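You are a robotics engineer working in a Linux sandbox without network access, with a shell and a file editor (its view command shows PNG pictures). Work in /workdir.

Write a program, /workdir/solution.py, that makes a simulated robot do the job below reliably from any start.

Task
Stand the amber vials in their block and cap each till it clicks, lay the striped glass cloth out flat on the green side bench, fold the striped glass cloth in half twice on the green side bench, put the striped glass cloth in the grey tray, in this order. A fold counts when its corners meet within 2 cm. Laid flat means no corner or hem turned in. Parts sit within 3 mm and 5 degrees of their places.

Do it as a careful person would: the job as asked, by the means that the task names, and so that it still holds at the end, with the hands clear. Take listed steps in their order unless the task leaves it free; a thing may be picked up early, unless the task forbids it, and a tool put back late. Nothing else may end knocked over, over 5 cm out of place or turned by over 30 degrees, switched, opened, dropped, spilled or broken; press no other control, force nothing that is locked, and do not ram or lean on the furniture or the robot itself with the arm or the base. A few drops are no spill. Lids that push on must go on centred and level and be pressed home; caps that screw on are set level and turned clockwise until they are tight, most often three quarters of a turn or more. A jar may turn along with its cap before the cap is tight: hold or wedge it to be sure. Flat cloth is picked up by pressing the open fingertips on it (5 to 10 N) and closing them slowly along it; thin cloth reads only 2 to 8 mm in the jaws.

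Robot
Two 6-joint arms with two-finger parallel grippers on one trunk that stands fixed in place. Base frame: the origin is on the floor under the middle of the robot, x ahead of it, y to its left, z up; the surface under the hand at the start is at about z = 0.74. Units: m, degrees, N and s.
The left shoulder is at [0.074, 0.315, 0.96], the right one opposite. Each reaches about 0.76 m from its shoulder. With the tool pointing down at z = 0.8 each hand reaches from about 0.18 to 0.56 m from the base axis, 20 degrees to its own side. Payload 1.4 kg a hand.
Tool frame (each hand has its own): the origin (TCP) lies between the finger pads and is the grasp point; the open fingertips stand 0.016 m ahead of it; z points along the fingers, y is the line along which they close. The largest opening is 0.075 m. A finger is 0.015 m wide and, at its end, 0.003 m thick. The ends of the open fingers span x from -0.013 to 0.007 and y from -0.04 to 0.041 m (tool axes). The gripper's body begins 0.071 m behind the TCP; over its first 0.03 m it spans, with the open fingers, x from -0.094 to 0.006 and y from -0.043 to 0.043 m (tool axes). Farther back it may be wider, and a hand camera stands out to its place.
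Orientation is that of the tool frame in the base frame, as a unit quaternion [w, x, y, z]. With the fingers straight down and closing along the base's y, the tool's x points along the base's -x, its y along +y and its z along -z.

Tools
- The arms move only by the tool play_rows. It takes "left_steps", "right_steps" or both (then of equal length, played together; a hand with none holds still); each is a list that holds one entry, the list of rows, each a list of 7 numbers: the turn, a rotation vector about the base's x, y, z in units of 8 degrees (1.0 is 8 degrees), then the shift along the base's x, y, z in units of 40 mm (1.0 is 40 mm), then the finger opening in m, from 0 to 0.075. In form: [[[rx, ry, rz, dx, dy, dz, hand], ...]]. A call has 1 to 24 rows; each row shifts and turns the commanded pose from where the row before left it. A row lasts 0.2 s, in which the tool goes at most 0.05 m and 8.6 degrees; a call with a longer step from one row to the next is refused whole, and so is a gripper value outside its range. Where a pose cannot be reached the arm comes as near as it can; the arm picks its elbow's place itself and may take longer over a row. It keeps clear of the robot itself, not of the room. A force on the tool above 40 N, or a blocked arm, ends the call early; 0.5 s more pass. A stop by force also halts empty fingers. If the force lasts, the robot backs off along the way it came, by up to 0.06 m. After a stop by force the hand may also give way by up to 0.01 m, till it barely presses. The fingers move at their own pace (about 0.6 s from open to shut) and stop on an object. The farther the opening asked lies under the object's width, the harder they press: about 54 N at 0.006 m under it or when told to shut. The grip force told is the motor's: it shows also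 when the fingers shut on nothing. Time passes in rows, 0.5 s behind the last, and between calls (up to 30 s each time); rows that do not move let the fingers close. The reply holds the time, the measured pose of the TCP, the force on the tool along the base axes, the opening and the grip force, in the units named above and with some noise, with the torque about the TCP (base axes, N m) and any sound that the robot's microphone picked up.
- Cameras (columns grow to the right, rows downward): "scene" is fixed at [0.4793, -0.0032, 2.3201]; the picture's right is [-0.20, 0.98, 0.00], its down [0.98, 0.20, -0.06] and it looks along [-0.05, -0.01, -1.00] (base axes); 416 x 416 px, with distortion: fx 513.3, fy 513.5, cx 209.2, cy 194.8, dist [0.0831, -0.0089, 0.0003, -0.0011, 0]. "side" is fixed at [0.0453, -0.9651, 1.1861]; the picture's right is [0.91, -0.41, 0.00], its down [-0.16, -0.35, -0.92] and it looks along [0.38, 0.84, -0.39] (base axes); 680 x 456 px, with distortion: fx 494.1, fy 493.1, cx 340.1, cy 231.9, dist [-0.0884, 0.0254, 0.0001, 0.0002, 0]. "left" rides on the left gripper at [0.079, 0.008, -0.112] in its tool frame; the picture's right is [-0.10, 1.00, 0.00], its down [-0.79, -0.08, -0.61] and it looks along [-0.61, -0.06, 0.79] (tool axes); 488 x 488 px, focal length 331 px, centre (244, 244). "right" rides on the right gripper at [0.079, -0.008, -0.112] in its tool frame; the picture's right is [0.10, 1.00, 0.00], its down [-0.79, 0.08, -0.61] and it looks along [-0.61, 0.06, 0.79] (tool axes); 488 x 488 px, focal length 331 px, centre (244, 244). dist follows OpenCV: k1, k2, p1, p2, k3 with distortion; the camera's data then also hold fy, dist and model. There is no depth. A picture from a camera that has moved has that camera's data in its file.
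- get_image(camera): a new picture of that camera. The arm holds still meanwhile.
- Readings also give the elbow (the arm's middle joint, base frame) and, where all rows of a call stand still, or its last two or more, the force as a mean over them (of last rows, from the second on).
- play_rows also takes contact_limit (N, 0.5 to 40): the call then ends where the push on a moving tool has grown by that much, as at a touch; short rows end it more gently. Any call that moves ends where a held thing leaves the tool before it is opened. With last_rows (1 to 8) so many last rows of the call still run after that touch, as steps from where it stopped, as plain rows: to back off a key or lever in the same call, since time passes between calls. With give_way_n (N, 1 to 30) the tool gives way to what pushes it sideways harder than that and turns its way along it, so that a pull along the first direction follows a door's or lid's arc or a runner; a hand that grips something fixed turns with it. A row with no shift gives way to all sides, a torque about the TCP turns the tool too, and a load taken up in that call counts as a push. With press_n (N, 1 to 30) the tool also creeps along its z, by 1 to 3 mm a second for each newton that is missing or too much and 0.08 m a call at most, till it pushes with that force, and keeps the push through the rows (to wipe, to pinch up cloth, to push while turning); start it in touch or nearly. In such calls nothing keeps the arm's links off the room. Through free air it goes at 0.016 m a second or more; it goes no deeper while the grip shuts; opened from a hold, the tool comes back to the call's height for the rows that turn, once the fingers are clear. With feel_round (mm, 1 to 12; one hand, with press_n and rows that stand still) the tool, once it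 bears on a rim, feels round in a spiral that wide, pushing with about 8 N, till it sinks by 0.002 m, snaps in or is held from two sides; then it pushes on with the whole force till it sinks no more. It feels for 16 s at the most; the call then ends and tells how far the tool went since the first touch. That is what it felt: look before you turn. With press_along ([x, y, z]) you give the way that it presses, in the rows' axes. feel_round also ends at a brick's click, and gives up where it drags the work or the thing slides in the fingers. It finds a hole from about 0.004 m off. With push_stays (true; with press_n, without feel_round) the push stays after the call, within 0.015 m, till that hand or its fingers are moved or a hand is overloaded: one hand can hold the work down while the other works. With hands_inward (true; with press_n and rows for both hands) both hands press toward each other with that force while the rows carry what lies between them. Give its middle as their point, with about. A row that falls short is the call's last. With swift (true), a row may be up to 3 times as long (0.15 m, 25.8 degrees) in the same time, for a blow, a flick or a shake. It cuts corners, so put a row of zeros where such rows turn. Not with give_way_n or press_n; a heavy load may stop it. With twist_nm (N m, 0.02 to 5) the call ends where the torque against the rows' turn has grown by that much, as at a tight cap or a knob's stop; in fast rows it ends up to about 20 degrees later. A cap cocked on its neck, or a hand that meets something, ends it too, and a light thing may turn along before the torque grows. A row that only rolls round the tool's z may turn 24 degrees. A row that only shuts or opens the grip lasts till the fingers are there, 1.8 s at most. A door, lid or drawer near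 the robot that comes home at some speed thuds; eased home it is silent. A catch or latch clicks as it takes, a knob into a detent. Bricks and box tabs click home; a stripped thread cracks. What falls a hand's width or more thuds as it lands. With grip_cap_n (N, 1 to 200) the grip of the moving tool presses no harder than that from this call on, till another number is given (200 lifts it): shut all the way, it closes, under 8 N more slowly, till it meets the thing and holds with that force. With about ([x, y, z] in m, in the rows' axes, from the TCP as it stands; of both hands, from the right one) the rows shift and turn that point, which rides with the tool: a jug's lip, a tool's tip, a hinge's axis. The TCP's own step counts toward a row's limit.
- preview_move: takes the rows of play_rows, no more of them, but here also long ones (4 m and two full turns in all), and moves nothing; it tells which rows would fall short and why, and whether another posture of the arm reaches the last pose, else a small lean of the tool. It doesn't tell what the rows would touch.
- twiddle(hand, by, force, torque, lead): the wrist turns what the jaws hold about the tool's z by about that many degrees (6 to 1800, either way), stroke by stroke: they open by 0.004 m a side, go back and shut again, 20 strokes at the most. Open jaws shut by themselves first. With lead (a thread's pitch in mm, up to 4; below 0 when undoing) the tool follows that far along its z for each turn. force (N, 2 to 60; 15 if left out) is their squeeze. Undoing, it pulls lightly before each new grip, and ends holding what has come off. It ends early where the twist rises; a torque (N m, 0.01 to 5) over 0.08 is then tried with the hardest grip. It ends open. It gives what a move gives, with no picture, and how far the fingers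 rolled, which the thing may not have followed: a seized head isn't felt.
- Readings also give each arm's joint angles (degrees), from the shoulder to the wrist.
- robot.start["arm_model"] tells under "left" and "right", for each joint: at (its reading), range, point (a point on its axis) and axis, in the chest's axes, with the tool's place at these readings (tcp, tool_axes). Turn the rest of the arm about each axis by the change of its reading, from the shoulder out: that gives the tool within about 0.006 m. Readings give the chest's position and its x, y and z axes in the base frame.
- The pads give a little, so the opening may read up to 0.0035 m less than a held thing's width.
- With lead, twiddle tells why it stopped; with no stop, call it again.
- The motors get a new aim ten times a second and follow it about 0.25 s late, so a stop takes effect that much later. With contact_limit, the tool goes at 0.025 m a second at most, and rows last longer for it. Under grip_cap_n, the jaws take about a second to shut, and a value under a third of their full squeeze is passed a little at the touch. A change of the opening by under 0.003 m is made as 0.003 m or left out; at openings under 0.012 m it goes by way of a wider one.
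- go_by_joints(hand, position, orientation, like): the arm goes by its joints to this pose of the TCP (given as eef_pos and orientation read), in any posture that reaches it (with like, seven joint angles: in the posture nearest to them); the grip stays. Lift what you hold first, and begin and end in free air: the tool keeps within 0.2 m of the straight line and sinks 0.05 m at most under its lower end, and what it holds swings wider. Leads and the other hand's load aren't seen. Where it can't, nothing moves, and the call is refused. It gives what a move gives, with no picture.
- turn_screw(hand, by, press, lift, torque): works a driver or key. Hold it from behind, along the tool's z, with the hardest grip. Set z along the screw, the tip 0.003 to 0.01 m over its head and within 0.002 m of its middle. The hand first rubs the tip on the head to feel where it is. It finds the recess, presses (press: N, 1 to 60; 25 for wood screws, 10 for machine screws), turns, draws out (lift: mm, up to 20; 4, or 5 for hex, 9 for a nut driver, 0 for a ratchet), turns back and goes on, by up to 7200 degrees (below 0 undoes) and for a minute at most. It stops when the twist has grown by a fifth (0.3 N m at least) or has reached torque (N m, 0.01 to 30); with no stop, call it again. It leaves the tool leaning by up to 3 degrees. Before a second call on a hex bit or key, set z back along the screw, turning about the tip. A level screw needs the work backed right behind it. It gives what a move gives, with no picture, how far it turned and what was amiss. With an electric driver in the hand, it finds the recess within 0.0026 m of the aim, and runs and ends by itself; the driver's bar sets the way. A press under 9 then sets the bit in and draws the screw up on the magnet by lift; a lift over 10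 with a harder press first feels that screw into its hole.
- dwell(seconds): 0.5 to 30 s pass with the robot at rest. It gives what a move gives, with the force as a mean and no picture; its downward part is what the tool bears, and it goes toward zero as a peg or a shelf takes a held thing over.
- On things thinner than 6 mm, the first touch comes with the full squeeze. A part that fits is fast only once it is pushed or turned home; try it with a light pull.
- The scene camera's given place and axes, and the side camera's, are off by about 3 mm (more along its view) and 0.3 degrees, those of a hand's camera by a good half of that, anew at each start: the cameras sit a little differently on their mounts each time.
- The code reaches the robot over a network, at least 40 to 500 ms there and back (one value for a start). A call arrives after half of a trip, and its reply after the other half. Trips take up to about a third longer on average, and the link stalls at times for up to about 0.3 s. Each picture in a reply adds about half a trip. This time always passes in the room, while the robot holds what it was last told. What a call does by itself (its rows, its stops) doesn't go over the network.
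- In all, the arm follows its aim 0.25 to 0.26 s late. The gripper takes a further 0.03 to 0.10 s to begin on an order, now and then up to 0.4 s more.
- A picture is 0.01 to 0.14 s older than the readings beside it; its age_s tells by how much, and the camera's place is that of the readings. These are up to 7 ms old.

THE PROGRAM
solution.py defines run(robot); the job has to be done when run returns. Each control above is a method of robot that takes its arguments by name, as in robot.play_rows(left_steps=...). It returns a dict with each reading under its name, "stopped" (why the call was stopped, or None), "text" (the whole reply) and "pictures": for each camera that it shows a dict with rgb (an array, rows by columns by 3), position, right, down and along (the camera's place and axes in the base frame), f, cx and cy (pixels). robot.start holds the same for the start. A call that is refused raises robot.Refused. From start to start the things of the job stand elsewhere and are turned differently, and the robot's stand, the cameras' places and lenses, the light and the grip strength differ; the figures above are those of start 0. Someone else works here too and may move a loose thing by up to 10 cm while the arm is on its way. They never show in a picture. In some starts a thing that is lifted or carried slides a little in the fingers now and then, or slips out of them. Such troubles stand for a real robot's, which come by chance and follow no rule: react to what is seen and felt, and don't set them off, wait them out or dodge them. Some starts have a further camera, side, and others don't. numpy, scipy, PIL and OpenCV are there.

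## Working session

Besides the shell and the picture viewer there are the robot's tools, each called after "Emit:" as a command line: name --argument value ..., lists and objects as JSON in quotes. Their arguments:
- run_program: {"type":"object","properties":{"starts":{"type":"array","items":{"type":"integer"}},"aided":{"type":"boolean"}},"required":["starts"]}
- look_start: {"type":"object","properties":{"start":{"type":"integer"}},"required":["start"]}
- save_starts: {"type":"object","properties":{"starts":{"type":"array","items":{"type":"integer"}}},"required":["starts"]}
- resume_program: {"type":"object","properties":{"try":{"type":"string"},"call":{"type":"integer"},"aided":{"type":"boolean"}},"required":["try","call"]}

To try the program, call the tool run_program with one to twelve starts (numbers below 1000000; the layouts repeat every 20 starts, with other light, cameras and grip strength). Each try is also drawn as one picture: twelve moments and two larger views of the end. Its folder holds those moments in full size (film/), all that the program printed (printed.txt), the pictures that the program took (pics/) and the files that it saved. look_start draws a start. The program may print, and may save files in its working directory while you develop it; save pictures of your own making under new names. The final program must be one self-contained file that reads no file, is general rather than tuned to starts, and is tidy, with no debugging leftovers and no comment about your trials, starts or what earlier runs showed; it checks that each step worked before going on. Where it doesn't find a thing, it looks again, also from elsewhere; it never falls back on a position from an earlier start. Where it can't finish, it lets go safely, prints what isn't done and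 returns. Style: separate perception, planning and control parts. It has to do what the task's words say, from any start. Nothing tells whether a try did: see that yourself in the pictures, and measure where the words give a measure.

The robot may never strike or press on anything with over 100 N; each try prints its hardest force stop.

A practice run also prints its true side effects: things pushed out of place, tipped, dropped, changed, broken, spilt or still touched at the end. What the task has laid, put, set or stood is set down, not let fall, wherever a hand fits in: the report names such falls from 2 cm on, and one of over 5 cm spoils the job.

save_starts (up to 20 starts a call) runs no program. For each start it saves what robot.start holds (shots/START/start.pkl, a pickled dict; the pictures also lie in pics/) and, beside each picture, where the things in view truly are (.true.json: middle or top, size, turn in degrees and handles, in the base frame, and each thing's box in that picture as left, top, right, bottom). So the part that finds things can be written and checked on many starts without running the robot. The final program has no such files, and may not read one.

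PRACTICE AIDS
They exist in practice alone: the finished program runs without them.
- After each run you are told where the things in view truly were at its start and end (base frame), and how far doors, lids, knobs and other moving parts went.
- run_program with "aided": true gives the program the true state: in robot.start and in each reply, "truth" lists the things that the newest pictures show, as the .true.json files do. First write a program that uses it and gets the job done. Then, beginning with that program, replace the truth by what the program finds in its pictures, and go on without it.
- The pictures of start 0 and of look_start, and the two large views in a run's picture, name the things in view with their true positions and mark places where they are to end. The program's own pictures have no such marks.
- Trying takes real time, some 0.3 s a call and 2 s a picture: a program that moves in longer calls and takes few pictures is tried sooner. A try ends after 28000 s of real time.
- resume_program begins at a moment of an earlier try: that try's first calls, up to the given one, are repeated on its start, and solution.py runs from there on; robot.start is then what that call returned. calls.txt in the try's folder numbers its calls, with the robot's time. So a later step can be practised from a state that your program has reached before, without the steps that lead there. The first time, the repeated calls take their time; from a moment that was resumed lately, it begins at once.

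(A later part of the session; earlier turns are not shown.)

```bash
cd /workdir; cat src/b_ucloth.py; cat dev/x_log.py; cat dev/e18.py
```

```text
# =====================================================================================================
# Perception: the cloth
# =====================================================================================================

CLOTH_LENGTH, CLOTH_WIDTH, STRIPE_WIDTH, STRIPE_PITCH = 0.474, 0.336, 0.009, 0.056
VIAL_TOP = BLOCK_TOP + 0.04


def heap_posts(views, survey):
    """The crumpled cloth as posts: the largest patch where no picture shows the bare bench or a landmark."""
    near, y = survey.bench.pose[0], survey.block.pose[1]
    plan = Plan((near + 0.01, y - 0.7), (near + BENCH_DEPTH - 0.01, y + 0.1), 0.008)
    levels = np.array([greenness(view, plan.pixels(view, BENCH_Z + 0.004)) for view in views])
    mask = np.any(levels < 0.4, axis=0) & ~np.any(levels > 0.6, axis=0)
    mask &= ~survey.block.covers(plan.xy, BLOCK_SIZE, 0.015) & ~survey.tray.covers(plan.xy, TRAY_SIZE, 0.02)
    depth = ndimage.distance_transform_edt(largest(ndimage.binary_opening(mask, iterations=2))) * plan.cell
    return [(*plan.xy[i, j], 0.004, BENCH_Z + min(1.2 * depth[i, j], 0.07)) for i, j in np.argwhere(depth > 0)
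            if depth[i, j] < 0.02 or i % 2 == j % 2 == 0]


def shows_cloth(view, in_tray):
    """Per pixel, 1 on the cloth and 0 on the green bench and on dark things; the tray differs by its cool colour."""
    levels = [1 - view.green / view.bench_green, view.light - view.bench_light + 1.7]
    return np.clip(np.min(levels + [(view.red + view.amber + 0.05) / 0.1] * in_tray, axis=0), 0, 1)


def prism(points, top):
    return np.array([at_height(point, z) for point in points for z in (BENCH_Z, top)])


def hide_vials(view, block):
    for centre in block.placed(hole_centres()):
        view.hide(prism(circle(CAP.radius, 8)[0] + centre, VIAL_TOP), 2)


class ClothMap:
    """The cloth seen from above, pieced together from pictures. If strict, any one picture can rule a place out."""

    def __init__(self, views, survey, strict=False, in_tray=False):
        near, block, tray, self.survey = survey.bench.pose[0], survey.block, survey.tray, survey
        plan = self.plan = Plan((near + 0.002, max(survey.ends[0], -0.8)), (near + BENCH_DEPTH - 0.01, min(survey.ends[1], 0.8)), 0.002)
        z, weights, layers = BENCH_Z + (0.008 if in_tray else 0.002), [], []
        for view in map(copy.copy, views):
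            view.clear = view.clear.copy()
            hide_vials(view, block)
            view.hide(prism(block.placed(rectangle(BLOCK_SIZE, 0, 1.0, 0)[0]), BLOCK_TOP), 2)
            if not in_tray:
                view.hide(prism(tray.placed(rectangle(TRAY_SIZE, 0, 1.0, 0.008)[0]), TRAY_TOP), 2)
            inside = cv2.distanceTransform(np.pad(view.clear, 1).astype(np.uint8), cv2.DIST_L2, 3)[1:-1, 1:-1]
            images = np.dstack([inside, shows_cloth(view, in_tray), view.red]).astype(np.float32)
            seen = cv2.remap(images, plan.pixels(view, z).astype(np.float32), None, cv2.INTER_LINEAR)
            height, spread = view.position[2] - z, np.sum((plan.xy - view.position[:2]) ** 2, axis=-1)
            weights.append(np.clip(seen[..., 0] / 15 - 0.07, 0, 1) ** 2 * height ** 6 / (height ** 2 + spread) ** 5)
            layers.append(np.moveaxis(seen[..., 1:], -1, 0))
        weights, layers = np.array(weights), np.array(layers)
        self.known = weights.max(axis=0) > 0
        self.cover, self.red = np.sum(weights[:, None] * layers, axis=0) / np.maximum(weights.sum(axis=0), 1e-12)
        if strict:
            self.cover = np.where(weights > 0, layers[:, 0], 1).min(axis=0) * self.known
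        solid = ndimage.binary_dilation(ndimage.binary_erosion(self.cover > 0.5, iterations=3), iterations=10)
        labels, count = ndimage.label(ndimage.binary_opening(solid & (self.cover > 0.5)))
        striped = np.bincount(labels[self.red > 0.25], minlength=count + 2)[1:]
        self.mask = ndimage.binary_fill_holes(labels == striped.argmax() + 1) & (striped.max() > 60)
        self.cells = np.pad(plan.xy[self.mask], ((0, 0), (0, 1)), constant_values=BENCH_Z)
        self.area = len(self.cells) * plan.cell ** 2 / (CLOTH_LENGTH * CLOTH_WIDTH)
        rims = cv2.findContours(self.mask.astype(np.uint8), cv2.RETR_EXTERNAL, cv2.CHAIN_APPROX_NONE)[0]
        self.outline = np.array([plan.point(index[::-1]) for rim in rims for index in rim[:, 0]]).reshape(-1, 3)

    def at(self, layer, points):
        return ndimage.map_coordinates(layer.astype(np.float32), self.plan.index(points).T, order=1)

    def found(self):
        return self.area > 0.03

    def unseen_rim(self):
        """The points of the outline beyond which the pictures show nothing."""
        rim, survey = self.outline, self.survey
        beside = survey.tray.covers(rim, TRAY_SIZE, 0.02) | survey.block.covers(rim, BLOCK_SIZE, 0.025)
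        return rim[(self.at(ndimage.binary_dilation(~self.known, iterations=2), rim) > 0.5) & ~beside]

    def inward(self, point, radius=0.05):
        """The direction from a point of the outline into the cloth."""
        return unit(self.cells[np.linalg.norm(self.cells - point, axis=1) < radius].mean(axis=0) - point)

    @cached_property
    def tips(self):
        """The places where the outline turns sharply outward or touches its hull."""
        rim = self.outline
        back, on = (unit_rows(np.roll(rim, shift, axis=0) - rim) for shift in (11, -11))
        hollow = self.at(self.mask, rim + 0.008 * unit_rows(back + on)) < 0.5
        sharpness = np.sum(back * on, axis=1) - 2 * hollow + np.linspace(0, 1e-6, len(rim))
        numbers = list(np.nonzero((sharpness > -0.7) & (sharpness == ndimage.maximum_filter1d(sharpness, 25, mode="wrap")))[0])
        for point in cv2.approxPolyDP(cv2.convexHull(rim[:, :2].astype(np.float32)), 0.008, True)[:, 0]:
            distances = np.linalg.norm(rim[:, :2] - point, axis=1)
            numbers += [distances.argmin()] * bool(distances[numbers].min(initial=1.0) > 0.03)
        return [Tip(self, number) for number in numbers]

    @cached_property
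    def stripes(self):
        """The points that lie on stripes, and the stripes' bearings there."""
        slope = np.gradient(ndimage.gaussian_filter(np.clip(self.red, 0, 0.6), 1.0))
        doubled = ndimage.gaussian_filter((slope[0] + 1j * slope[1]) ** 2, 2.5)
        on = self.mask & (self.red > 0.25)
        return self.cells[on[self.mask]], np.degrees(np.angle(-doubled[on])) / 2

    def shows_hem(self, start, end, inward):
        """How much of the strip along this line has only stripes that run along it, as beside a long edge on top."""
        (points, bearings), length = self.stripes, norm(end - start)
        share, depth = (points - start) @ (end - start) / length ** 2, (points - start) @ inward
        parallel, strip = np.abs(wrap(2 * (bearings - bearing(end - start)))) < 50, (depth > -0.015) & (depth < 0.08)
        one_stripe = STRIPE_WIDTH * 0.14 * length / self.plan.cell ** 2
        good, bad = (np.histogram(share[strip & which], 6, (0.08, 0.92))[0] / one_stripe for which in (parallel, ~parallel))
        return np.mean((good > 0.45) & (bad < np.maximum(0.35, 0.6 * good))) - 0.5 * bad.mean()

    def span(self, point, way, reach=0.35):
        """How far back and how far on the line through a point of the cloth stays on it."""
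        steps = np.arange(-reach, reach, 0.0005)
        cover = np.where(ndimage.binary_erosion(self.mask, iterations=2), 1, self.cover)
        return steps[np.nonzero(largest(self.at(cover, point + steps[:, None] * way) > 0.5) | (np.abs(steps) < 0.0004))[0][[0, -1]]]


class Tip:
    """A place where the outline sticks out, and how well it matches a corner of the cloth that lies open."""

    def __init__(self, seen, number):
        rim = np.roll(seen.outline, -number, axis=0)
        self.point, self.inward, self.match = rim[0], seen.inward(rim[0]), 0.0
        self.long = self.short = self.red_hem = None
        legs = [part[:np.argmax(far > 0.055)][4:] for part in (rim, rim[::-1]) for far in [np.linalg.norm(part - rim[0], axis=1)]]
        if min(map(len, legs)) < 8:
            return
        middles = [leg.mean(axis=0) for leg in legs]
        ways = [unit(np.linalg.svd(leg - middle)[2][0]) for leg, middle in zip(legs, middles)]
        ways = [way * np.sign(way @ (middle - rim[0])) for way, middle in zip(ways, middles)]
        skew = abs(np.degrees(np.arcsin(np.clip(ways[0] @ ways[1], -1, 1))))
        if skew > 35 or unit(ways[0] + ways[1]) @ self.inward < 0.5:
            return
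        vertex = middles[0] + ways[0] * np.linalg.lstsq(np.column_stack([ways[0], -ways[1]]), middles[1] - middles[0], rcond=None)[0][0]
        crooked = max(np.std(np.cross(leg, way)[:, 2]) for leg, way in zip(legs, ways))
        u, v = (grid.reshape(-1, 1) for grid in np.meshgrid(np.arange(0.006, 0.056, 0.004), np.arange(0.002, 0.072, 0.002)))
        fits = []
        for long, red_hem, shift in np.ndindex(2, 2, 3):
            first = (STRIPE_PITCH - STRIPE_WIDTH / 2, STRIPE_WIDTH / 2)[red_hem] + 0.003 * (shift - 1)
            stripes = np.exp(-(((v[:, 0] - first + STRIPE_PITCH / 2) % STRIPE_PITCH - STRIPE_PITCH / 2) / 0.005) ** 2) * (red_hem | (v[:, 0] > 0.02))
            red = np.clip(seen.at(seen.red, vertex + u * ways[long] + v * ways[1 - long]), 0.1, 0.5)
            fits.append((np.corrcoef(stripes, red + 1e-9 * u[:, 0])[0, 1], long, red_hem))
        likeness, long, red_hem = max(fits)
        self.long, self.short, self.red_hem = ways[long], ways[1 - long], bool(red_hem)
        self.match = likeness - max(skew - 10, 0) / 100 - 100 * max(crooked - 0.0012, 0) - 25 * max(norm(vertex - rim[0]) - 0.005, 0)
        if self.is_corner():
            self.inward = unit(self.long + self.short)

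    def is_corner(self):
        return self.match > 0.55


class Quad:
    """The cloth's outline as four corners: near left, near right, far right and far left."""

    def __init__(self, seen):
        self.seen, rim = seen, seen.outline
        points, bearings = seen.stripes
        turn = np.degrees(np.angle(np.exp(4j * np.radians(bearings)).sum())) / 4
        self.ahead, self.left = direction(turn), direction(turn + 90)
        self.stripes_across = np.mean(np.abs(wrap(2 * (bearings - turn))) > 90) > 0.5
        numbers = [int(np.argmax(rim @ direction(turn + angle))) for angle in (135, 225, 315, 45)]
        self.corners = rim[numbers]
        self.centre = self.corners.mean(axis=0)
        self.sides = np.linalg.norm(np.roll(self.corners, -1, axis=0) - self.corners, axis=1)
        self.size = np.ptp(rim @ self.ahead), np.ptp(rim @ self.left)
        self.matches = np.array([max((tip.match for tip in seen.tips if norm(tip.point - corner) < 0.015), default=0.0)
                                 for corner in self.corners])
        chords = self.corners[:, :2].astype(np.float32)
        offsets = np.array([-cv2.pointPolygonTest(chords, (float(x), float(y)), True) for x, y, _ in rim])
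        self.bulge, self.dent = offsets.max(), -offsets.min()

    def crease_line(self):
        """Where the line that halves the cloth lengthwise meets the left and the right hem."""
        places = np.linspace(*self.seen.span(self.centre, self.left), 24)[1:-1]
        spans = np.array([self.seen.span(self.centre + place * self.left, self.ahead) for place in places])
        widths = spans[:, 1] - spans[:, 0]
        weights = np.exp(-(np.minimum(widths - np.percentile(widths, 75), 0) / 0.006) ** 2)
        system = np.vstack([np.column_stack([weights, weights * places]), (0, 0.08)])
        offset, slope = np.linalg.lstsq(system, np.r_[weights * spans.mean(axis=1), 0], rcond=None)[0]
        centre, way = self.centre + offset * self.ahead, unit(self.left + slope * self.ahead)
        return dict(zip(HANDS, centre + self.seen.span(centre, way)[::-1, None] * way))

    def end(self, side, share=0.5):
        """A point on the left (1) or right (-1) end, this share of the way from its far to its near corner, and the way inward."""
        near, far = self.corners[[0, 3] if side > 0 else [1, 2]]
        inward = unit(np.cross(near - far, UP)) * -side
        point = far + share * (near - far)
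        along = np.linspace(-0.02, 0.02, 5)[:, None] * unit(near - far)
        return point + (0.03 + np.median([self.seen.span(p + 0.03 * inward, inward)[0] for p in point + along])) * inward, inward

    def is_open(self):
        """Whether most of the cloth lies open, its long side from left to right."""
        return self.seen.area > 0.85 and self.stripes_across

    def is_flat(self):
        short = np.abs(self.sides - np.tile((CLOTH_LENGTH, CLOTH_WIDTH), 2)) / np.tile((0.025, 0.02), 2)
        return self.seen.area > 0.94 and short.max() < 1 and self.matches.min() > 0.55 and self.bulge < 0.015 and self.dent < 0.02

    def is_folded(self, times):
        """Whether the outline is that of the cloth folded in half so many times, with its corners together."""
        depth, width = CLOTH_WIDTH / 2, CLOTH_LENGTH / times
        excess = self.sides - np.tile((width, depth), 2)
        return self.stripes_across and -0.035 < excess.min() and excess.max() < 0.025 and self.bulge < 0.025


import pickle, time, json
np.set_printoptions(precision=4, suppress=True, linewidth=160)
_LOG=open('note.txt','w')
def note(*a):
    print(*a,file=_LOG); _LOG.flush()
class Log:
    def __init__(s,robot):
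        s.r=robot; s.Refused=robot.Refused; s.start=robot.start; s.log=[('start',{},s.slim(robot.start))]; s.n=0; s.truth=robot.start.get('truth'); s.t0=time.time()
    def slim(s,r):
        r=dict(r); r['pictures']={c:{k:v for k,v in p.items() if k!='rgb'} for c,p in r.get('pictures',{}).items()}; return r
    def __getattr__(s,n):
        def f(**k):
            t=time.time()
            r=getattr(s.r,n)(**k); r['real']=time.time()-t; s.log.append((n,k,s.slim(r))); s.n+=1
            if r.get('truth'): s.truth=r['truth']
            ex={a:b for a,b in r.items() if not (a.startswith(('left_','right_','chest','stopped in')) or 'allow a turn' in a or a in('text','t','truth','pictures','real','taken')) and b is not None}
            if ex: note('   #%d t=%s %s'%(s.n,r.get('t'),n),ex)
            return r
        return f
    def save(s):
        pickle.dump(s.log,open('log.pkl','wb')); note('real time',time.time()-s.t0)
    def thing(s,name): return [t for t in s.truth if name in t['name']]
_DBG=[]; _R=[]
def dbg(view,things,name,mark=None):
    im=view.rgb[:,:,::-1].copy(); im[view.clear==0]=im[view.clear==0]*0.7+(40,0,0); k=2
    im=cv2.resize(im,None,fx=k,fy=k,interpolation=cv2.INTER_CUBIC); px=[]
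    for K,f,a in things: px+=list(view.project(f+K.outline(view.position-f-0.5*K.height*a,a)[0]))
    if mark is not None: px+=list(view.project(mark.outline(view)[1]))
    for q in px: cv2.circle(im,tuple(int(round(v)) for v in np.clip((q+0.5)*k-0.5,-99,1999)),1,(0,255,255),-1)
    cv2.imwrite('d%03d_%s.png'%(_R[0].n,name),im[60:620,200:760])
def truth_near(p):
    t=[t for t in (_R[0].truth or []) if 'centre' in t]
    if not t: return ''
    t=sorted(t,key=lambda t:norm(np.array(t['centre'])-p))[:2]
    return [(a['name'][:7],np.round((np.array(a['centre'])-p)*1e3).astype(int).tolist()[:2],a.get('foot_top_z'),a.get('tilt')) for a in t if norm((np.array(a['centre'])-p)[:2])<0.02]
def run(robot):
    R=Log(robot); _R.append(R)
    try: go(R)
    except Exception:
        import traceback; note(traceback.format_exc()); print(traceback.format_exc()[-300:])
    finally: R.save()
def cloth_truth():
    c=_R[0].thing('cloth') if _R[0].truth else []
    return (np.array(c[0]['own_corners']),c[0]) if c else (None,None)
def tell(tag):
    C,c=cloth_truth()
    if C is None: return note('T',tag,'#',_R[0].n)
    d=lambda i,j:int(norm(C[i]-C[j])*1e3)
    note('T',tag,'#',_R[0].n,'t',_R[0].log[-1][2].get('t'),str(np.round(C*1e3).astype(int).tolist()).replace(' ',''),c['lies_open'],'top',c['top_z'],'d01,32,03,12,02,13',d(0,1),d(3,2),d(0,3),d(1,2),d(0,2),d(1,3))
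def truth(tag,cam='side'):
    R=_R[0]
    if not R.truth: return
    if cam is None: R.get_image(camera='scene'); return tell(tag)
    for k in {cam,'side'}:
        if k in R.start['pictures']: cv2.imwrite('s%03d_%s_%s.png'%(R.n,tag.split()[0],k),R.get_image(camera=k)['pictures'][k]['rgb'][:,:,::-1])
    if 'side' not in R.start['pictures']: R.get_image(camera='scene')
    tell(tag)
_LAST={}
def mosaic(views,plan,z=.742):
    ws=[];ims=[]
    for v in views:
        px=plan.pixels(v,z).astype(np.float32); ins=cv2.remap(cv2.distanceTransform(np.pad(v.clear,1).astype(np.uint8),cv2.DIST_L2,3)[1:-1,1:-1],px,None,cv2.INTER_LINEAR)
        h=v.position[2]-z; sp=np.sum((plan.xy-v.position[:2])**2,-1); ws.append((np.clip(ins/15-.07,0,1)**2*h**6/(h*h+sp)**5)**4+1e-20); ims.append(cv2.remap(v.rgb[:,:,::-1].copy(),px,None,cv2.INTER_CUBIC))
    ws=np.array(ws); return ((ws[...,None]*np.array(ims)).sum(0)/ws.sum(0)[...,None]).astype(np.uint8)
def show(m,tag,views):
    c=(m.outline.max(0)+m.outline.min(0))/2 if len(m.outline) else vec(.45,0,0); plan=Plan(c[:2]-(.25,.325),c[:2]+(.25,.325),.001); im=mosaic(views,plan)[:500,:650].copy()
    f=lambda p:tuple(np.clip(plan.index(p)[::-1],-99,1999).astype(int).tolist()); C,c=cloth_truth()
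    for k,p in enumerate([] if C is None else C): cv2.circle(im,f(p),9,(0,255,255) if k in(1,2) else (255,0,255),1)
    cv2.putText(im,'%d:%d %.2f'%(START,_R[0].n,m.area),(4,24),0,.8,(0,255,255),2)
    _LAST.update(im=im,f=f,name='m%04d.jpg'%_R[0].n); cv2.imwrite(_LAST['name'],im); tell(tag)
    S=m.survey; _LOOKS.append(dict(n=_R[0].n,ns=[v.n for v in views],C=C,tray=S.tray.pose.copy(),block=S.block.pose.copy(),open=c and c['lies_open'])); pickle.dump(_LOOKS,open('looks.pkl','wb'))
_LOOKS=[]
_picture=Arms.picture
def _numbered(s,*a,**k):
    v=_picture(s,*a,**k); v.n=_R[0].n; return v
Arms.picture=_numbered
def mark_places(places):
    for h,p in places.items(): cv2.line(_LAST['im'],*[_LAST['f'](p[:3]+k*.025*direction(p[3]+90)) for k in (1,-1)],(255,80,0),2)
    cv2.imwrite(_LAST['name'],_LAST['im'])
def tell_quad(q,edges=()):
    note('Q %.2f'%q.seen.area,np.round(q.sides*1e3),np.round(q.matches,2),'%.0f %.0f'%(q.bulge*1e3,q.dent*1e3),'flat' if q.is_flat() else '')
def vary(*a): pass
import os
START=int(os.getcwd().split('start')[-1].split('_')[0]) if 'start' in os.getcwd() else 0
def closed(*a): pass
import traceback
RNG=np.random.default_rng(START)
class Late(Exception): pass
def now(): return [l[2]['t'] for l in _R[0].log if l[2].get('t') is not None][-1]
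PASSES=[0]
def vary(tag,g):
    PASSES[0]+=tag=='edge'
    if now()>LIMIT or (PASSES[0]>4 and LASTQ[0].is_open()): raise Late()
    note('V',tag,dict(side=int(g.side),merit=round(float(g.merit),1),m=[round(float(t.match),2) for t in g.tips.values()]))
LASTQ=[None]; _tq=tell_quad
def tell_quad(q): LASTQ[0]=q; _tq(q)
LIMIT=900
def roughly(q,times):
    e=np.array(q.size)-(CLOTH_WIDTH/2,CLOTH_LENGTH/times); return q.stripes_across and -.05<e.min() and e.max()<.06
def go(R):
    W=Workplace(R); W.calibrate(); K=(START//20)
    OPT['cap']=(12.,25.,12.,200.)[K%4]; note('CAP',OPT['cap'])
    C=ClothWork(W)
    try: C.make_room()
    except Trouble as e: note('TROUBLE room',e)
    note('ROOM',C.centre,W.survey.tray.pose,W.survey.block.pose,now())
    def step(name,f,q,same,keys,tries=3):
        for attempt in range(tries):
            OPT.update({k:float(RNG.choice(v)) for k,v in keys.items()}); note(name,{k:OPT[k] for k in keys})
            try: f(q); ok=True
            except Trouble as e: note('TROUBLE',e); C.let_go(); ok=False
            q=Quad(C.look()); tell_quad(q)
            if not same(q): break
        return q
    def partial(q):
        place=C.lift_middle(q,.10); C.tips.carry({'right':shifted(place,.02*UP)},speed=.1); C.tips.smooth_out(['right'],OPT['wide2'])
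    def again(q):
        C.lift_packet(q); C.lay_packet(.225,0,OPT['lean3'])
    F2=dict(share=[.5,.62],press=[8,16],wide2=[.075,.075,.062],lean2=[22])
    SC=dict(roll=[42,56],under=[.008,.016],stay=[0,1],lean3=[25])
    seen=C.look(); cycle=K
    while now()<LIMIT:
        PASSES[0]=0; cycle+=1
        try: q=C.spread(seen,[])
        except (Late,Trouble) as e:
            note('TROUBLE spread',e); q=Quad(C.look())
            if not q.is_open(): break
        q=step('FOLD 1',C.fold_lengthwise,q,Quad.is_open,dict(lean1=[22]))
        note('  folded',q.is_folded(1))
        for n in range(3*(cycle%3!=0)):
            if not roughly(q,1): break
            q=step('PART',partial,q,None or (lambda q:False),F2)
            if q.size[1]>.3 and q.size[1]<.466: q=step('DRAW',C.draw_out,q,lambda q:.3<q.size[1]<.45,{},2)
        if roughly(q,1):
            q=step('FOLD 2',C.fold_across,q,lambda q:roughly(q,1),F2)
            note('  folded',q.is_folded(2))
            for n in range(3):
                if roughly(q,2): q=step('AGAIN',again,q,lambda q:False,SC)
            if roughly(q,2):
                q=step('STOW',C.stow,q,lambda q:roughly(q,2) and not W.survey.tray.covers(q.centre,TRAY_SIZE,0),SC)
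                truth('stowed')
                if now()>LIMIT-200: break
        seen=q.seen
    try: C.tray.put_back(); C.tips.park('right'); C.block.put_back()
    except Trouble as e: note('TROUBLE back',e)
    C.tips.park(*HANDS); truth('end')
```

```bash
cd /workdir; cat src/e_job.py; cat src/d_ctrl.py
```

```text
# =====================================================================================================
# The job: getting to know the bench
# =====================================================================================================

CRUISE = BENCH_Z + 0.085


class Workplace:
    """The arms, and what is known of the bench."""

    def __init__(self, robot):
        self.arms = Arms(robot)
        self.models, self.survey, self.fixed_views = self.arms.model, None, []
        self.fixed_cameras = [name for name in ("scene", "side") if name in robot.start["pictures"]]

    def look(self, poses):
        poses = {hand: pose for hand, pose in poses.items() if pose is not None}
        if poses:
            self.arms.through([poses], speed=0.22)
        return [self.arms.picture(hand) for hand in poses]

    def lookouts(self, outward=45, heading=45):
        return {hand: lookout(self.models[hand], outward, heading) for hand in HANDS}

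    def find_landmarks(self, survey):
        views = self.fixed_views = [self.arms.picture(name) for name in self.fixed_cameras]
        for edge in map(find_bench_edge, views):
            if survey.bench.pose is None and edge is not None:
                survey.bench.put((edge, 0.0, 0.0))
        for mark, shape in ((survey.block, (BLOCK_SIZE, BLOCK_TOP, range(-30, 31, 10))),
                            (survey.tray, (TRAY_SIZE, TRAY_TOP - 0.01, range(-45, 46, 5)))):
            (score, pose), view = max(((find_box(view, *shape), view) for view in views), key=lambda match: match[0][0])
            if mark.pose is None and score > 0.6:
                mark.put(pose)
                mark.follow(view, (3, 2))
                mark.put(mark.pose)

    def take_survey(self):
        """Finds the landmarks, and the arms' errors from pictures of them. Tells whether all pictures agree."""
        survey = Survey(self.models)
        for outward, heading in ((45, 45), (0, 0), (-25, -35), (80, 80)):
            if outward < 80 or len(survey.landmarks()) < 3:
                survey.views += self.look(self.lookouts(outward, heading))
            if len(survey.landmarks()) < 3:
                self.find_landmarks(survey)
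        if len(survey.landmarks()) < 3:
            return False
        block, tray, close = at_height(survey.block.pose, BLOCK_TOP), at_height(survey.tray.pose, TRAY_TOP), []
        for turn, tilt, distance in ((0, -8, 0.26), (50, 5, 0.25), (0, 30, 0.28), (-50, 5, 0.25), (0, 5, 0.33)):
            close += self.look({"left": gaze(self.models["left"], block, distance, turn, tilt),
                                "right": gaze(self.models["right"], tray, distance + 0.13, -turn, tilt, 140)})
        survey.views += close
        for hand in HANDS:
            self.models[hand].errors[:] = ArmModel.USUAL
            survey.tips[hand] = find_fingertips(survey.views_of(hand))
            survey.align_wrist(hand)
        survey.adjust((18, 14, 10, 10, 6, 4, 3))
        survey.ends = find_bench_ends(survey.views + self.fixed_views, survey.bench.pose[0])
        self.survey, self.arms.goal = survey, {hand: self.arms.pose(hand) for hand in HANDS}
        shares = [(survey.block if view.model is self.models["left"] else survey.tray).agreement(view) for view in close]
        note("survey", np.round(shares, 2), survey.block.pose, survey.tray.pose, survey.bench.pose[0], survey.ends)
        return min(shares) > 0.3

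    def calibrate(self):
        if not any(self.take_survey() for _ in range(3)) and self.survey is None:
            raise Trouble("the bench, the block or the tray was not found")
        self.arms.through([{"right": self.lookouts()["right"]}])


# =====================================================================================================
# The job: vials and caps
# =====================================================================================================

HOLE_FLOOR, CAP_OVERLAP = BLOCK_TOP - 0.016, 0.010
HOLES = range(4)


class VialWork:
    """Stands the vials in the block and caps them."""

    def __init__(self, place):
        self.arms, self.survey, self.block = place.arms, place.survey, place.survey.block
        self.hand, self.model, self.parts = "left", place.models["left"], Parts(place.survey)
        self.filled, self.unclicked, self.held = {VIAL: set(), CAP: set()}, set(), None
        self.heap = heap_posts(self.survey.views + place.fixed_views, self.survey)
        for view in self.survey.views:
            self.parts.notice(view)

    def seat(self, kind, number):
        """Where the foot of a part is to end."""
        z = HOLE_FLOOR + (VIAL.height - CAP_OVERLAP if kind is CAP else 0.0)
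        return self.block.placed(at_height(hole_centres()[number], z))

    def room(self, but=None):
        slab = self.block.placed([(x, y, 0) for x in np.linspace(-0.019, 0.019, 4) for y in np.linspace(-0.079, 0.079, 14)])
        posts = [(x, y, 0.009, BLOCK_TOP) for x, y, _ in slab] + self.heap + self.parts.posts(but)
        posts += [(x, y, 0.008, TRAY_TOP) for x, y, _ in self.survey.tray.placed(rectangle(TRAY_SIZE, 0, 0.02, 0)[0])]
        posts += [(*self.seat(kind, number)[:2], kind.radius, self.seat(kind, number)[2] + kind.height)
                  for kind, numbers in self.filled.items() for number in numbers if number != but]
        return Room(posts, self.survey)

    def across(self):
        return float(np.degrees(self.block.pose[2]))

    def travel(self, p, R, jaws=None, grip=None):
        """Goes up, over and down to a pose, high enough for the hand and what it holds."""
        arms, hand = self.arms, self.hand
        (start, axes), cloud = arms.goal[hand], hand_cloud(self.model, OPEN)
        cloud = cloud if grip is None else np.vstack([cloud, grip.foot])
        height = CRUISE - min((cloud @ R[2]).min(), (cloud @ axes[2]).min())
        jaws = arms.jaws[hand] if jaws is None else jaws
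        stations = [(at_height(start, height), axes)] if start[2] < height - 0.002 else []
        stations += [(at_height(p, max(p[2], height)), R, jaws)] + ([(p, R, jaws)] if p[2] < height else [])
        if arms.through([{hand: station} for station in stations], speed=0.18):
            raise Trouble("the hand was stopped on its way")
        if grip is not None and arms.opening(hand) < 0.01:
            raise Trouble("the %s was lost" % grip.kind.name)

    def look_at(self, target, distance=0.33, turn=0.0, grip=None):
        pose = gaze(self.model, target, distance, turn, 10)
        if pose is not None:
            self.travel(*pose, OPEN if grip is None else None, grip)
        return self.arms.picture(self.hand)

    def hunt(self):
        """Looks round the block until all parts that are still wanted are known."""
        wanted = {kind: len(HOLES) - len(numbers) for kind, numbers in self.filled.items()}
        if all(len(self.parts.of(kind)) >= count for kind, count in wanted.items()):
            return
        scene, centre = self.arms.picture("scene"), at_height(self.block.pose, BENCH_Z)
        hints = [foot for kind in wanted for foot in self.parts.search(scene, kind)]
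        places = [centre + (x, y, 0) for x, y in ((0.2, 0.15), (0.2, -0.15), (0, -0.3), (-0.1, -0.1), (-0.1, 0.12), (0.05, 0.28))]
        for number, target in enumerate(hints + places):
            if all(len(self.parts.of(kind)) >= count for kind, count in wanted.items()):
                return
            if number >= len(hints) or all(norm(target - part.foot) > 0.025 for part in self.parts.items):
                self.parts.notice(self.look_at(target))

    def track_block(self, view):
        """Follows the block in a hand camera's picture. Tells whether it is still about where it was."""
        before, clear = (self.block.pose, self.block.rise), view.clear.copy()
        for number in self.filled[VIAL]:
            view.hide(VIAL.hull(self.seat(VIAL, number) + 0.004 * UP), 5)
        share, view.clear = self.block.follow(view, (8, 5, 3, 2), rise=0.001), clear
        note("  block", (self.block.pose - before[0]) * 1e3, "rise %.1f" % (self.block.rise * 1e3), "%.2f" % share)
        if share <= 0.55:
            self.block.pose, self.block.rise = before
        return share > 0.55

    def find_block(self, grip=None):
        """Looks for the block afresh."""
        before = self.block.pose
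        for turn in (0, 45, -45):
            view = self.look_at(at_height(self.block.pose, BLOCK_TOP), 0.36, turn, grip)
            score, pose = find_box(view, BLOCK_SIZE, BLOCK_TOP, np.degrees(before[2]) + np.arange(-80, 91, 5))
            self.block.pose = pose if score > 0.5 else before
            if self.track_block(view):
                return
        self.block.pose = before
        raise Trouble("the block was not found")

    def take(self, part, grip, heading):
        arms, hand, kind = self.arms, self.hand, part.kind
        note("take", kind.name, part.foot, "tilt %d heading %d" % (grip.tilt, heading))
        planned = part.foot
        self.travel(*grip.pose(part.foot + (CRUISE - BENCH_Z - grip.kind.height / 2) * UP, heading), OPEN)
        view = arms.picture(hand, border=4)
        if part not in self.parts.notice(view):
            self.parts.items = [other for other in self.parts.items if other is not part]
            dbg(view, [(kind, part.foot, UP)], 'gone')
            raise Trouble("the %s is not where it was" % kind.name)
        if norm(part.foot - planned) > 0.008:
            raise Trouble("the %s has moved" % kind.name)
        p, R = grip.pose(part.foot, heading)
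        arms.move(hand, p + (0.04 if kind is VIAL else 0.025) * UP, R, grip.wide, speed=0.1)
        arms.settle(hand, within=0.002)
        stopped = arms.move(hand, p + 0.004 * UP, speed=0.05)
        view = arms.picture(hand, border=2)
        foot, _, share = kind.fit(view, at_height(part.foot, BENCH_Z), spread=(0.004, 0.004, 0.0007, 0.001), reaches=(10, 6, 3, 2))
        note("  low", (part.foot - planned) * 1e3, (foot - part.foot) * 1e3, "%.2f" % share, truth_near(foot))
        if stopped or share < 0.4 or arms.pose(hand)[0][2] > p[2] + 0.011:
            dbg(view, [(kind, foot, UP)], 'low')
            raise Trouble("the fingers did not get round the %s" % kind.name)
        arms.move(hand, *grip.pose(foot, heading), speed=0.03)
        arms.settle(hand, within=0.0012)
        p, R = arms.pose(hand)
        arms.hold({hand: 2 * kind.radius - 0.008}, rows=2)
        arms.hold({hand: 0.0})
        self.parts.items.remove(part)
        if abs(arms.opening(hand) + 0.001 - 2 * kind.radius) > 0.003:
            raise Trouble("the fingers did not close on the %s" % kind.name)
        grip.foot, self.held = R.T @ (foot - p) * (1, 0, 1), grip

    def let_go(self, grip):
        self.arms.relax(self.hand)
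        self.arms.hold({self.hand: grip.loose}, rows=2)
        self.held = None
        self.arms.shift(self.hand, (0.03 if grip.kind is VIAL else 0.02) * UP, speed=0.05)

    def set_aside(self, grip):
        """Stands the held part on a free spot of the bench."""
        spot = free_spot(self.model, grip, self.room())
        if spot is None:
            raise Trouble("there is no room for the " + grip.kind.name)
        foot, heading = spot
        note("aside", foot, heading)
        self.travel(*grip.pose(foot + 0.02 * UP, heading), grip=grip)
        grip.see(self.arms.picture(self.hand, border=2))
        self.arms.move(self.hand, *grip.pose(foot + 0.006 * UP, heading), speed=0.04)
        self.arms.move(self.hand, *grip.pose(foot - 0.004 * UP, heading), speed=0.02)
        self.let_go(grip)
        self.parts.items.append(Part(grip.kind, foot, 0.3))

    def fetch(self, kind, number):
        """Picks up the nearest loose part for this hole. One that takes a steep hand is first brought nearer."""
        self.hunt()
        if not self.parts.of(kind):
            raise Trouble("no %s was found" % kind.name)
        part = min(self.parts.of(kind), key=lambda part: self.model.distance(part.foot))
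        room, seat = self.room(part), self.seat(kind, number)
        cost, grip, heading = plan_pick(self.model, kind, part.foot, room, seat, self.across())
        easy = plan_pick(self.model, kind, seat, self.room(number), None, None)[1]
        if grip is None or easy is not None and grip.tilt > max(20, easy.tilt + 10):
            cost, grip, heading = plan_pick(self.model, kind, part.foot, room, None, None)
            if grip is None:
                raise Trouble("a %s is out of reach" % kind.name)
            self.take(part, grip, heading)
            self.set_aside(grip)
            return None
        self.take(part, grip, heading)
        return grip

    def line_up(self, grip, number):
        """Brings the held part close over its seat. Gives the seat as it is seen from there, and the heading."""
        arms, hand, kind = self.arms, self.hand, grip.kind
        seat, heights = self.seat(kind, number), [0.06, 0.024] if kind is VIAL else [0.042, 0.026]
        for attempt in range(7):
            cost, heading = grip.best_heading(self.model, seat, grip.loose, self.room(number), self.across())
            if cost > 9:
                break
            pose = grip.pose(seat + heights[0] * UP, heading)
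            if len(heights) > 1:
                self.travel(*pose, grip=grip)
            elif arms.move(hand, *pose, speed=0.06) or arms.settle(hand):
                raise Trouble("the hand was stopped over the block")
            view = arms.picture(hand, border=2)
            if not grip.see(view):
                dbg(view, [(kind, *grip.placed(view.tool))], 'unseen')
                break
            found = self.track_block(view)
            dbg(view, [(kind, *grip.placed(view.tool))], 'up', self.block)
            if not found:
                self.find_block(grip)
                seat, heights = self.seat(kind, number), [0.06, heights[-1]]
                continue
            seat = self.seat(kind, number)
            if kind is CAP:
                foot, _, share = VIAL.fit(view, self.seat(VIAL, number), spread=(0.001, 0.001, 0.0005, 0.001), above=0.025)
                note("  mouth", (foot - self.seat(VIAL, number)) * 1e3, "%.2f" % share)
                seat = at_height(foot, seat[2])
            foot, axis = grip.placed(view.tool)
            note("  miss", (foot - seat) * 1e3)
            if len(heights) == 1 and norm((foot - seat)[:2]) < 0.0012 + 0.0003 * attempt and axis[2] > np.cos(0.03):
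                return seat, heading
            heights = heights[-1:]
        raise Trouble("the %s could not be lined up" % kind.name)

    def height(self, grip, seat):
        return grip.placed(self.arms.pose(self.hand))[0][2] - seat[2]

    def lower(self, grip, number, entered):
        """Lowers the held part till it is less than this high over its seat, feeling for the way in."""
        arms, hand = self.arms, self.hand
        for offset in (0.0, -0.0015, 0.0015):
            seat, heading = self.line_up(grip, number)
            seat = seat + offset * direction(heading)
            arms.move(hand, *grip.pose(seat + (entered - 0.004) * UP, heading), speed=0.02)
            note("  down %.1f" % (self.height(grip, seat) * 1e3))
            if self.height(grip, seat) < entered:
                arms.move(hand, *grip.pose(seat - 0.003 * UP, heading), speed=0.02)
            if self.height(grip, seat) > 0.005 and arms.opening(hand) > 0.01:
                arms.feel_down(hand, 6)
            note("  IN %.1f" % (self.height(grip, seat) * 1e3))
            if arms.opening(hand) < 0.01:
                raise Trouble("the %s was lost" % grip.kind.name)
            if self.height(grip, seat) < 0.005:
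                return
            arms.relax(hand)
            arms.shift(hand, 0.015 * UP, speed=0.04)
        raise Trouble("the %s did not go in" % grip.kind.name)

    def press_till_click(self, most):
        """Presses down harder and harder. Tells whether the cap clicked."""
        arms, hand = self.arms, self.hand
        z, force, clicked = arms.pose(hand)[0][2], 0.0, False
        while not clicked and force < most and arms.pose(hand)[0][2] > z - 0.008:
            stopped, force = arms.push({hand: -4.0 * UP}, rows=3), force + 4.0
            clicked = "snap" in arms.heard or "click" in arms.heard
            if stopped:
                return clicked
        note("  pressed", force, clicked, (arms.pose(hand)[0][2] - z) * 1e3, arms.force(hand))
        return clicked

    def thumb(self, number, heading, tilt):
        """Presses a cap home with the shut fingertips."""
        arms, hand, R = self.arms, self.hand, tool_axes(heading, tilt)
        p = self.seat(CAP, number) + CAP.height * UP - R @ vec(0.005 * np.sign(tilt), 0, 0.016)
        arms.hold({hand: 0.006}, rows=3)
        arms.move(hand, p + 0.008 * UP, R, speed=0.04)
        arms.settle(hand)
        arms.move(hand, p - 0.001 * UP, R, speed=0.02)
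        clicked = self.press_till_click(32)
        arms.relax(hand)
        arms.shift(hand, 0.02 * UP, speed=0.05)
        return clicked

    def place(self, kind, number):
        grip = self.fetch(kind, number)
        if grip is None:
            return
        self.lower(grip, number, 0.0125 if kind is VIAL else 0.0065)
        clicked = kind is VIAL or self.press_till_click(24)
        self.let_go(grip)
        self.filled[kind].add(number)
        if not clicked and not self.thumb(number, bearing(-self.arms.goal[self.hand][1][:, 0]), grip.tilt):
            self.unclicked.add(number)

    def recover(self):
        """After a step that did not work: stands what is held on the bench, and lifts the hand."""
        arms, hand = self.arms, self.hand
        if self.held is not None and arms.opening(hand) > 0.01:
            self.set_aside(self.held)
        self.held = None
        arms.hold({hand: max(arms.jaws[hand], 0.04)}, rows=2)
        p, R = arms.pose(hand)
        arms.move(hand, at_height(p, max(p[2], CRUISE + 0.02)), R, speed=0.08)

    def inspect(self, kind):
        """Checks in pictures that the holes have this part; those that have not count as empty again."""
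        missing = set(self.filled[kind])
        for turn in (0, 35, -35):
            self.find_block()
            centre = at_height(self.block.pose, BLOCK_TOP)
            view = self.look_at(centre, 0.24, self.across() - self.model.radial(centre) + turn)
            self.track_block(view)
            for number in sorted(missing):
                seat = self.seat(kind, number)
                foot, _, share = kind.fit(view, seat, spread=(0.001, 0.001, 0.002, 0.001), above=0.018 if kind is VIAL else -1.0)
                note("inspect", kind.name, number, (foot - seat) * 1e3, "%.2f" % share)
                if share > 0.5 and norm(foot - seat) < 0.0035:
                    missing.remove(number)
            if not missing:
                break
        self.filled[kind] -= missing

    def waiting(self, kind):
        return sorted((set(HOLES) if kind is VIAL else self.filled[VIAL]) - self.filled[kind])

    def run(self):
        for kind in (VIAL, CAP):
            for _ in range(18):
                if not self.waiting(kind):
                    break
                try:
                    self.place(kind, self.waiting(kind)[0])
                    if not self.waiting(kind):
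                        self.inspect(kind)
                except Trouble as trouble:
                    note("TROUBLE", trouble, self.arms.opening(self.hand))
                    dbg(self.arms.picture(self.hand), [], 'trouble')
                    self.recover()


# =====================================================================================================
# Control
# =====================================================================================================

ROW_SHIFT, ROW_TURN, ROW_TIME, ROWS_PER_CALL = 0.04, 8.0, 0.2, 24
JOINT_STIFFNESS = vec(80, 80, 80, 10, 10, 10)


class Trouble(Exception):
    """A step that did not work."""


class Friction:
    """How far an arm's joints trail their command: by an offset, and by a lag against the way each last moved."""

    def __init__(self):
        self.state = np.column_stack([np.zeros(6), np.radians([0.18, 0.8, 0.55, 0.4, 0.35, 0.3])])
        self.doubt = np.tile(np.diag(np.radians([0.3, 0.1]) ** 2), (6, 1, 1))
        self.side = np.zeros(6)

    def commands(self, at, command, path):
        """Joint commands with which joints that stand at these angles follow the path."""
        commands = []
        for wanted in path:
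            moving = np.abs(wanted - at) > np.radians(0.06)
            self.side, at = np.where(moving, np.sign(wanted - at), self.side), np.where(moving, wanted, at)
            command = np.where(moving, wanted + self.state[:, 0] + self.side * self.state[:, 1], command)
            commands.append(command)
        return commands

    def blur(self, degrees):
        self.doubt[:, 0, 0] += np.radians(degrees) ** 2

    def learn(self, trail):
        for j in np.nonzero(self.side)[0]:
            slope = vec(1, self.side[j])
            gain = self.doubt[j] @ slope / (slope @ self.doubt[j] @ slope + np.radians(0.18) ** 2)
            self.state[j] += gain * (trail[j] - slope @ self.state[j])
            self.doubt[j] += np.diag(np.radians([0.04, 0.01]) ** 2) - np.outer(gain, slope @ self.doubt[j])


class Arms:
    """Moves the two hands. All poses are true ones; the arm models turn them into the robot's own."""

    def __init__(self, robot):
        self.robot, self.reading, self.heard = robot, robot.start, ""
        self.model = {h: ArmModel(robot.start, h) for h in HANDS}
        self.friction = {h: Friction() for h in HANDS}
        self.told = {h: self.read(h) for h in HANDS}
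        self.goal = {h: self.pose(h) for h in HANDS}
        self.jaws = {h: OPEN for h in HANDS}

    def read(self, hand):
        w, x, y, z = self.reading[hand + "_orientation"]
        return np.array(self.reading[hand + "_eef_pos"], float), Rotation.from_quat([x, y, z, w]).as_matrix()

    def joints(self, hand):
        return self.model[hand].solve(*self.read(hand))[0]

    def pose(self, hand):
        return self.model[hand].pose(self.joints(hand))

    def opening(self, hand):
        return float(self.reading[hand + "_opening"])

    def force(self, hand):
        return np.array(self.reading.get(hand + "_mean force", self.reading[hand + "_force"]), float)

    def picture(self, camera, **options):
        picture = self.robot.get_image(camera=camera)["pictures"][camera]
        return HandView(picture, self.model[camera], self.opening(camera), **options) if camera in HANDS else View(picture)

    def send(self, tracks, **options):
        """Plays one commanded (position, axes, opening) per row and hand. Tells why it stopped, if it did."""
        rows, paths = {h: [] for h in tracks}, {h: [self.told[h]] for h in tracks}
        for row in zip(*tracks.values()):
            steps = {h: (rotvec(R @ paths[h][-1][1].T), p - paths[h][-1][0]) for h, (p, R, _) in zip(tracks, row)}
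            longest = max(max(np.degrees(norm(turn)) / 8.5, norm(shift) / 0.049) for turn, shift in steps.values())
            parts = int(longest) + 1
            for (hand, (turn, shift)), (_, _, jaws) in list(zip(steps.items(), row)) * parts:
                values = *np.degrees(turn) / parts / ROW_TURN, *shift / parts / ROW_SHIFT, np.clip(jaws, 0, OPEN)
                rows[hand].append([round(float(v), 6) for v in values])
                paths[hand].append((paths[hand][-1][0] + shift / parts, rot(turn / parts) @ paths[hand][-1][1]))
        count, self.heard = len(next(iter(rows.values()))), ""
        size = int(np.ceil(count / np.ceil(count / ROWS_PER_CALL)))
        for first in range(0, count, size):
            self.reading = self.robot.play_rows(**{h + "_steps": [rows[h][first:first + size]] for h in rows}, **options)
            self.heard += self.reading["text"]
            for hand in rows:
                self.jaws[hand], self.told[hand] = rows[hand][first:first + size][-1][6], paths[hand][first:first + size + 1][-1]
            stopped = self.reading["stopped"] or next((key for key in self.reading if "out of reach" in key), None)
            if stopped:
                self.relax(*rows)
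                return stopped
        return None

    def relax(self, *hands):
        """Makes the pose that a hand has got to its command and its goal, so that it no longer presses or pulls."""
        for hand in hands:
            at, self.told[hand] = self.reading, self.read(hand)
            try:
                self.reading = self.robot.go_by_joints(hand=hand, position=at[hand + "_eef_pos"],
                                                       orientation=at[hand + "_orientation"], like=at[hand + "_joint angles"])
            except self.robot.Refused:
                self.friction[hand].blur(1.0)
            self.goal[hand], self.friction[hand].side = self.pose(hand), np.zeros(6)

    def follow(self, tracks, **options):
        """Leads the hands along true (position, axes, opening) rows, allowing for the joints' friction."""
        commanded = {}
        for hand, track in tracks.items():
            model, path = self.model[hand], [self.model[hand].joints(p, R) for p, R, _ in track]
            commands = self.friction[hand].commands(self.joints(hand), model.solve(*self.told[hand])[0], path)
            commanded[hand] = [(*model.forward(q), row[2]) for q, row in zip(commands, track)]
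            self.friction[hand].blur(0.1 * min(norm(path[-1] - self.joints(hand)), 1.0))
            self.goal[hand] = track[-1][:2]
        return self.send(commanded, **options)

    def through(self, stations, speed=0.2, **options):
        """Moves through stations, each {hand: (position, axes[, opening])}; the hands arrive together."""
        return self.follow(plan_rows(self.model, self.goal, self.jaws, stations, speed), **options)

    def move(self, hand, p, R=None, jaws=None, **options):
        R = self.goal[hand][1] if R is None else R
        return self.through([{hand: (p, R, self.jaws[hand] if jaws is None else jaws)}], **options)

    def shift(self, hand, by, **options):
        return self.move(hand, self.goal[hand][0] + by, **options)

    def hold(self, jaws, rows=1, **options):
        """Keeps the commands and sets the {hand: opening}."""
        return self.send({h: [(*self.told[h], jaws[h])] * rows for h in jaws}, **options)

    def settle(self, *hands, within=0.001, tries=2):
        """Brings hands that are in free air closer to their goals."""
        for attempt in range(tries + 1):
            tracks = {}
            for hand in hands:
                self.friction[hand].learn(self.model[hand].solve(*self.told[hand])[0] - self.joints(hand))
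                (p, R), (goal, axes) = self.pose(hand), self.goal[hand]
                if norm(p - goal) > within or norm(rotvec(R @ axes.T)) > 12 * within:
                    tracks[hand] = [(goal, axes, self.jaws[hand])]
            if not tracks or attempt == tries or self.follow(tracks):
                return

    def lead(self, hand, force):
        """By how much the joints' commands must lead the joints for this force at the TCP."""
        points, axes, tcp, _ = self.model[hand].chain(self.joints(hand))
        return np.cross(axes, tcp - points) @ force / JOINT_STIFFNESS

    def push(self, forces, rows=4):
        """Adds {hand: force} to what the hands exert."""
        tracks = {}
        for hand, force in forces.items():
            model, lead = self.model[hand], self.lead(hand, force)
            told = model.solve(*self.told[hand])[0]
            tracks[hand] = [(*model.forward(told + lead * min(k / rows, 1)), self.jaws[hand]) for k in range(1, rows + 2)]
        return self.send(tracks)

    def feel_down(self, hand, newtons):
        """Presses what is held down and feels round until it sinks."""
        if not self.hold({hand: self.jaws[hand]}, rows=2, press_n=newtons, press_along=[0, 0, -1], feel_round=5):
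            self.relax(hand)
```

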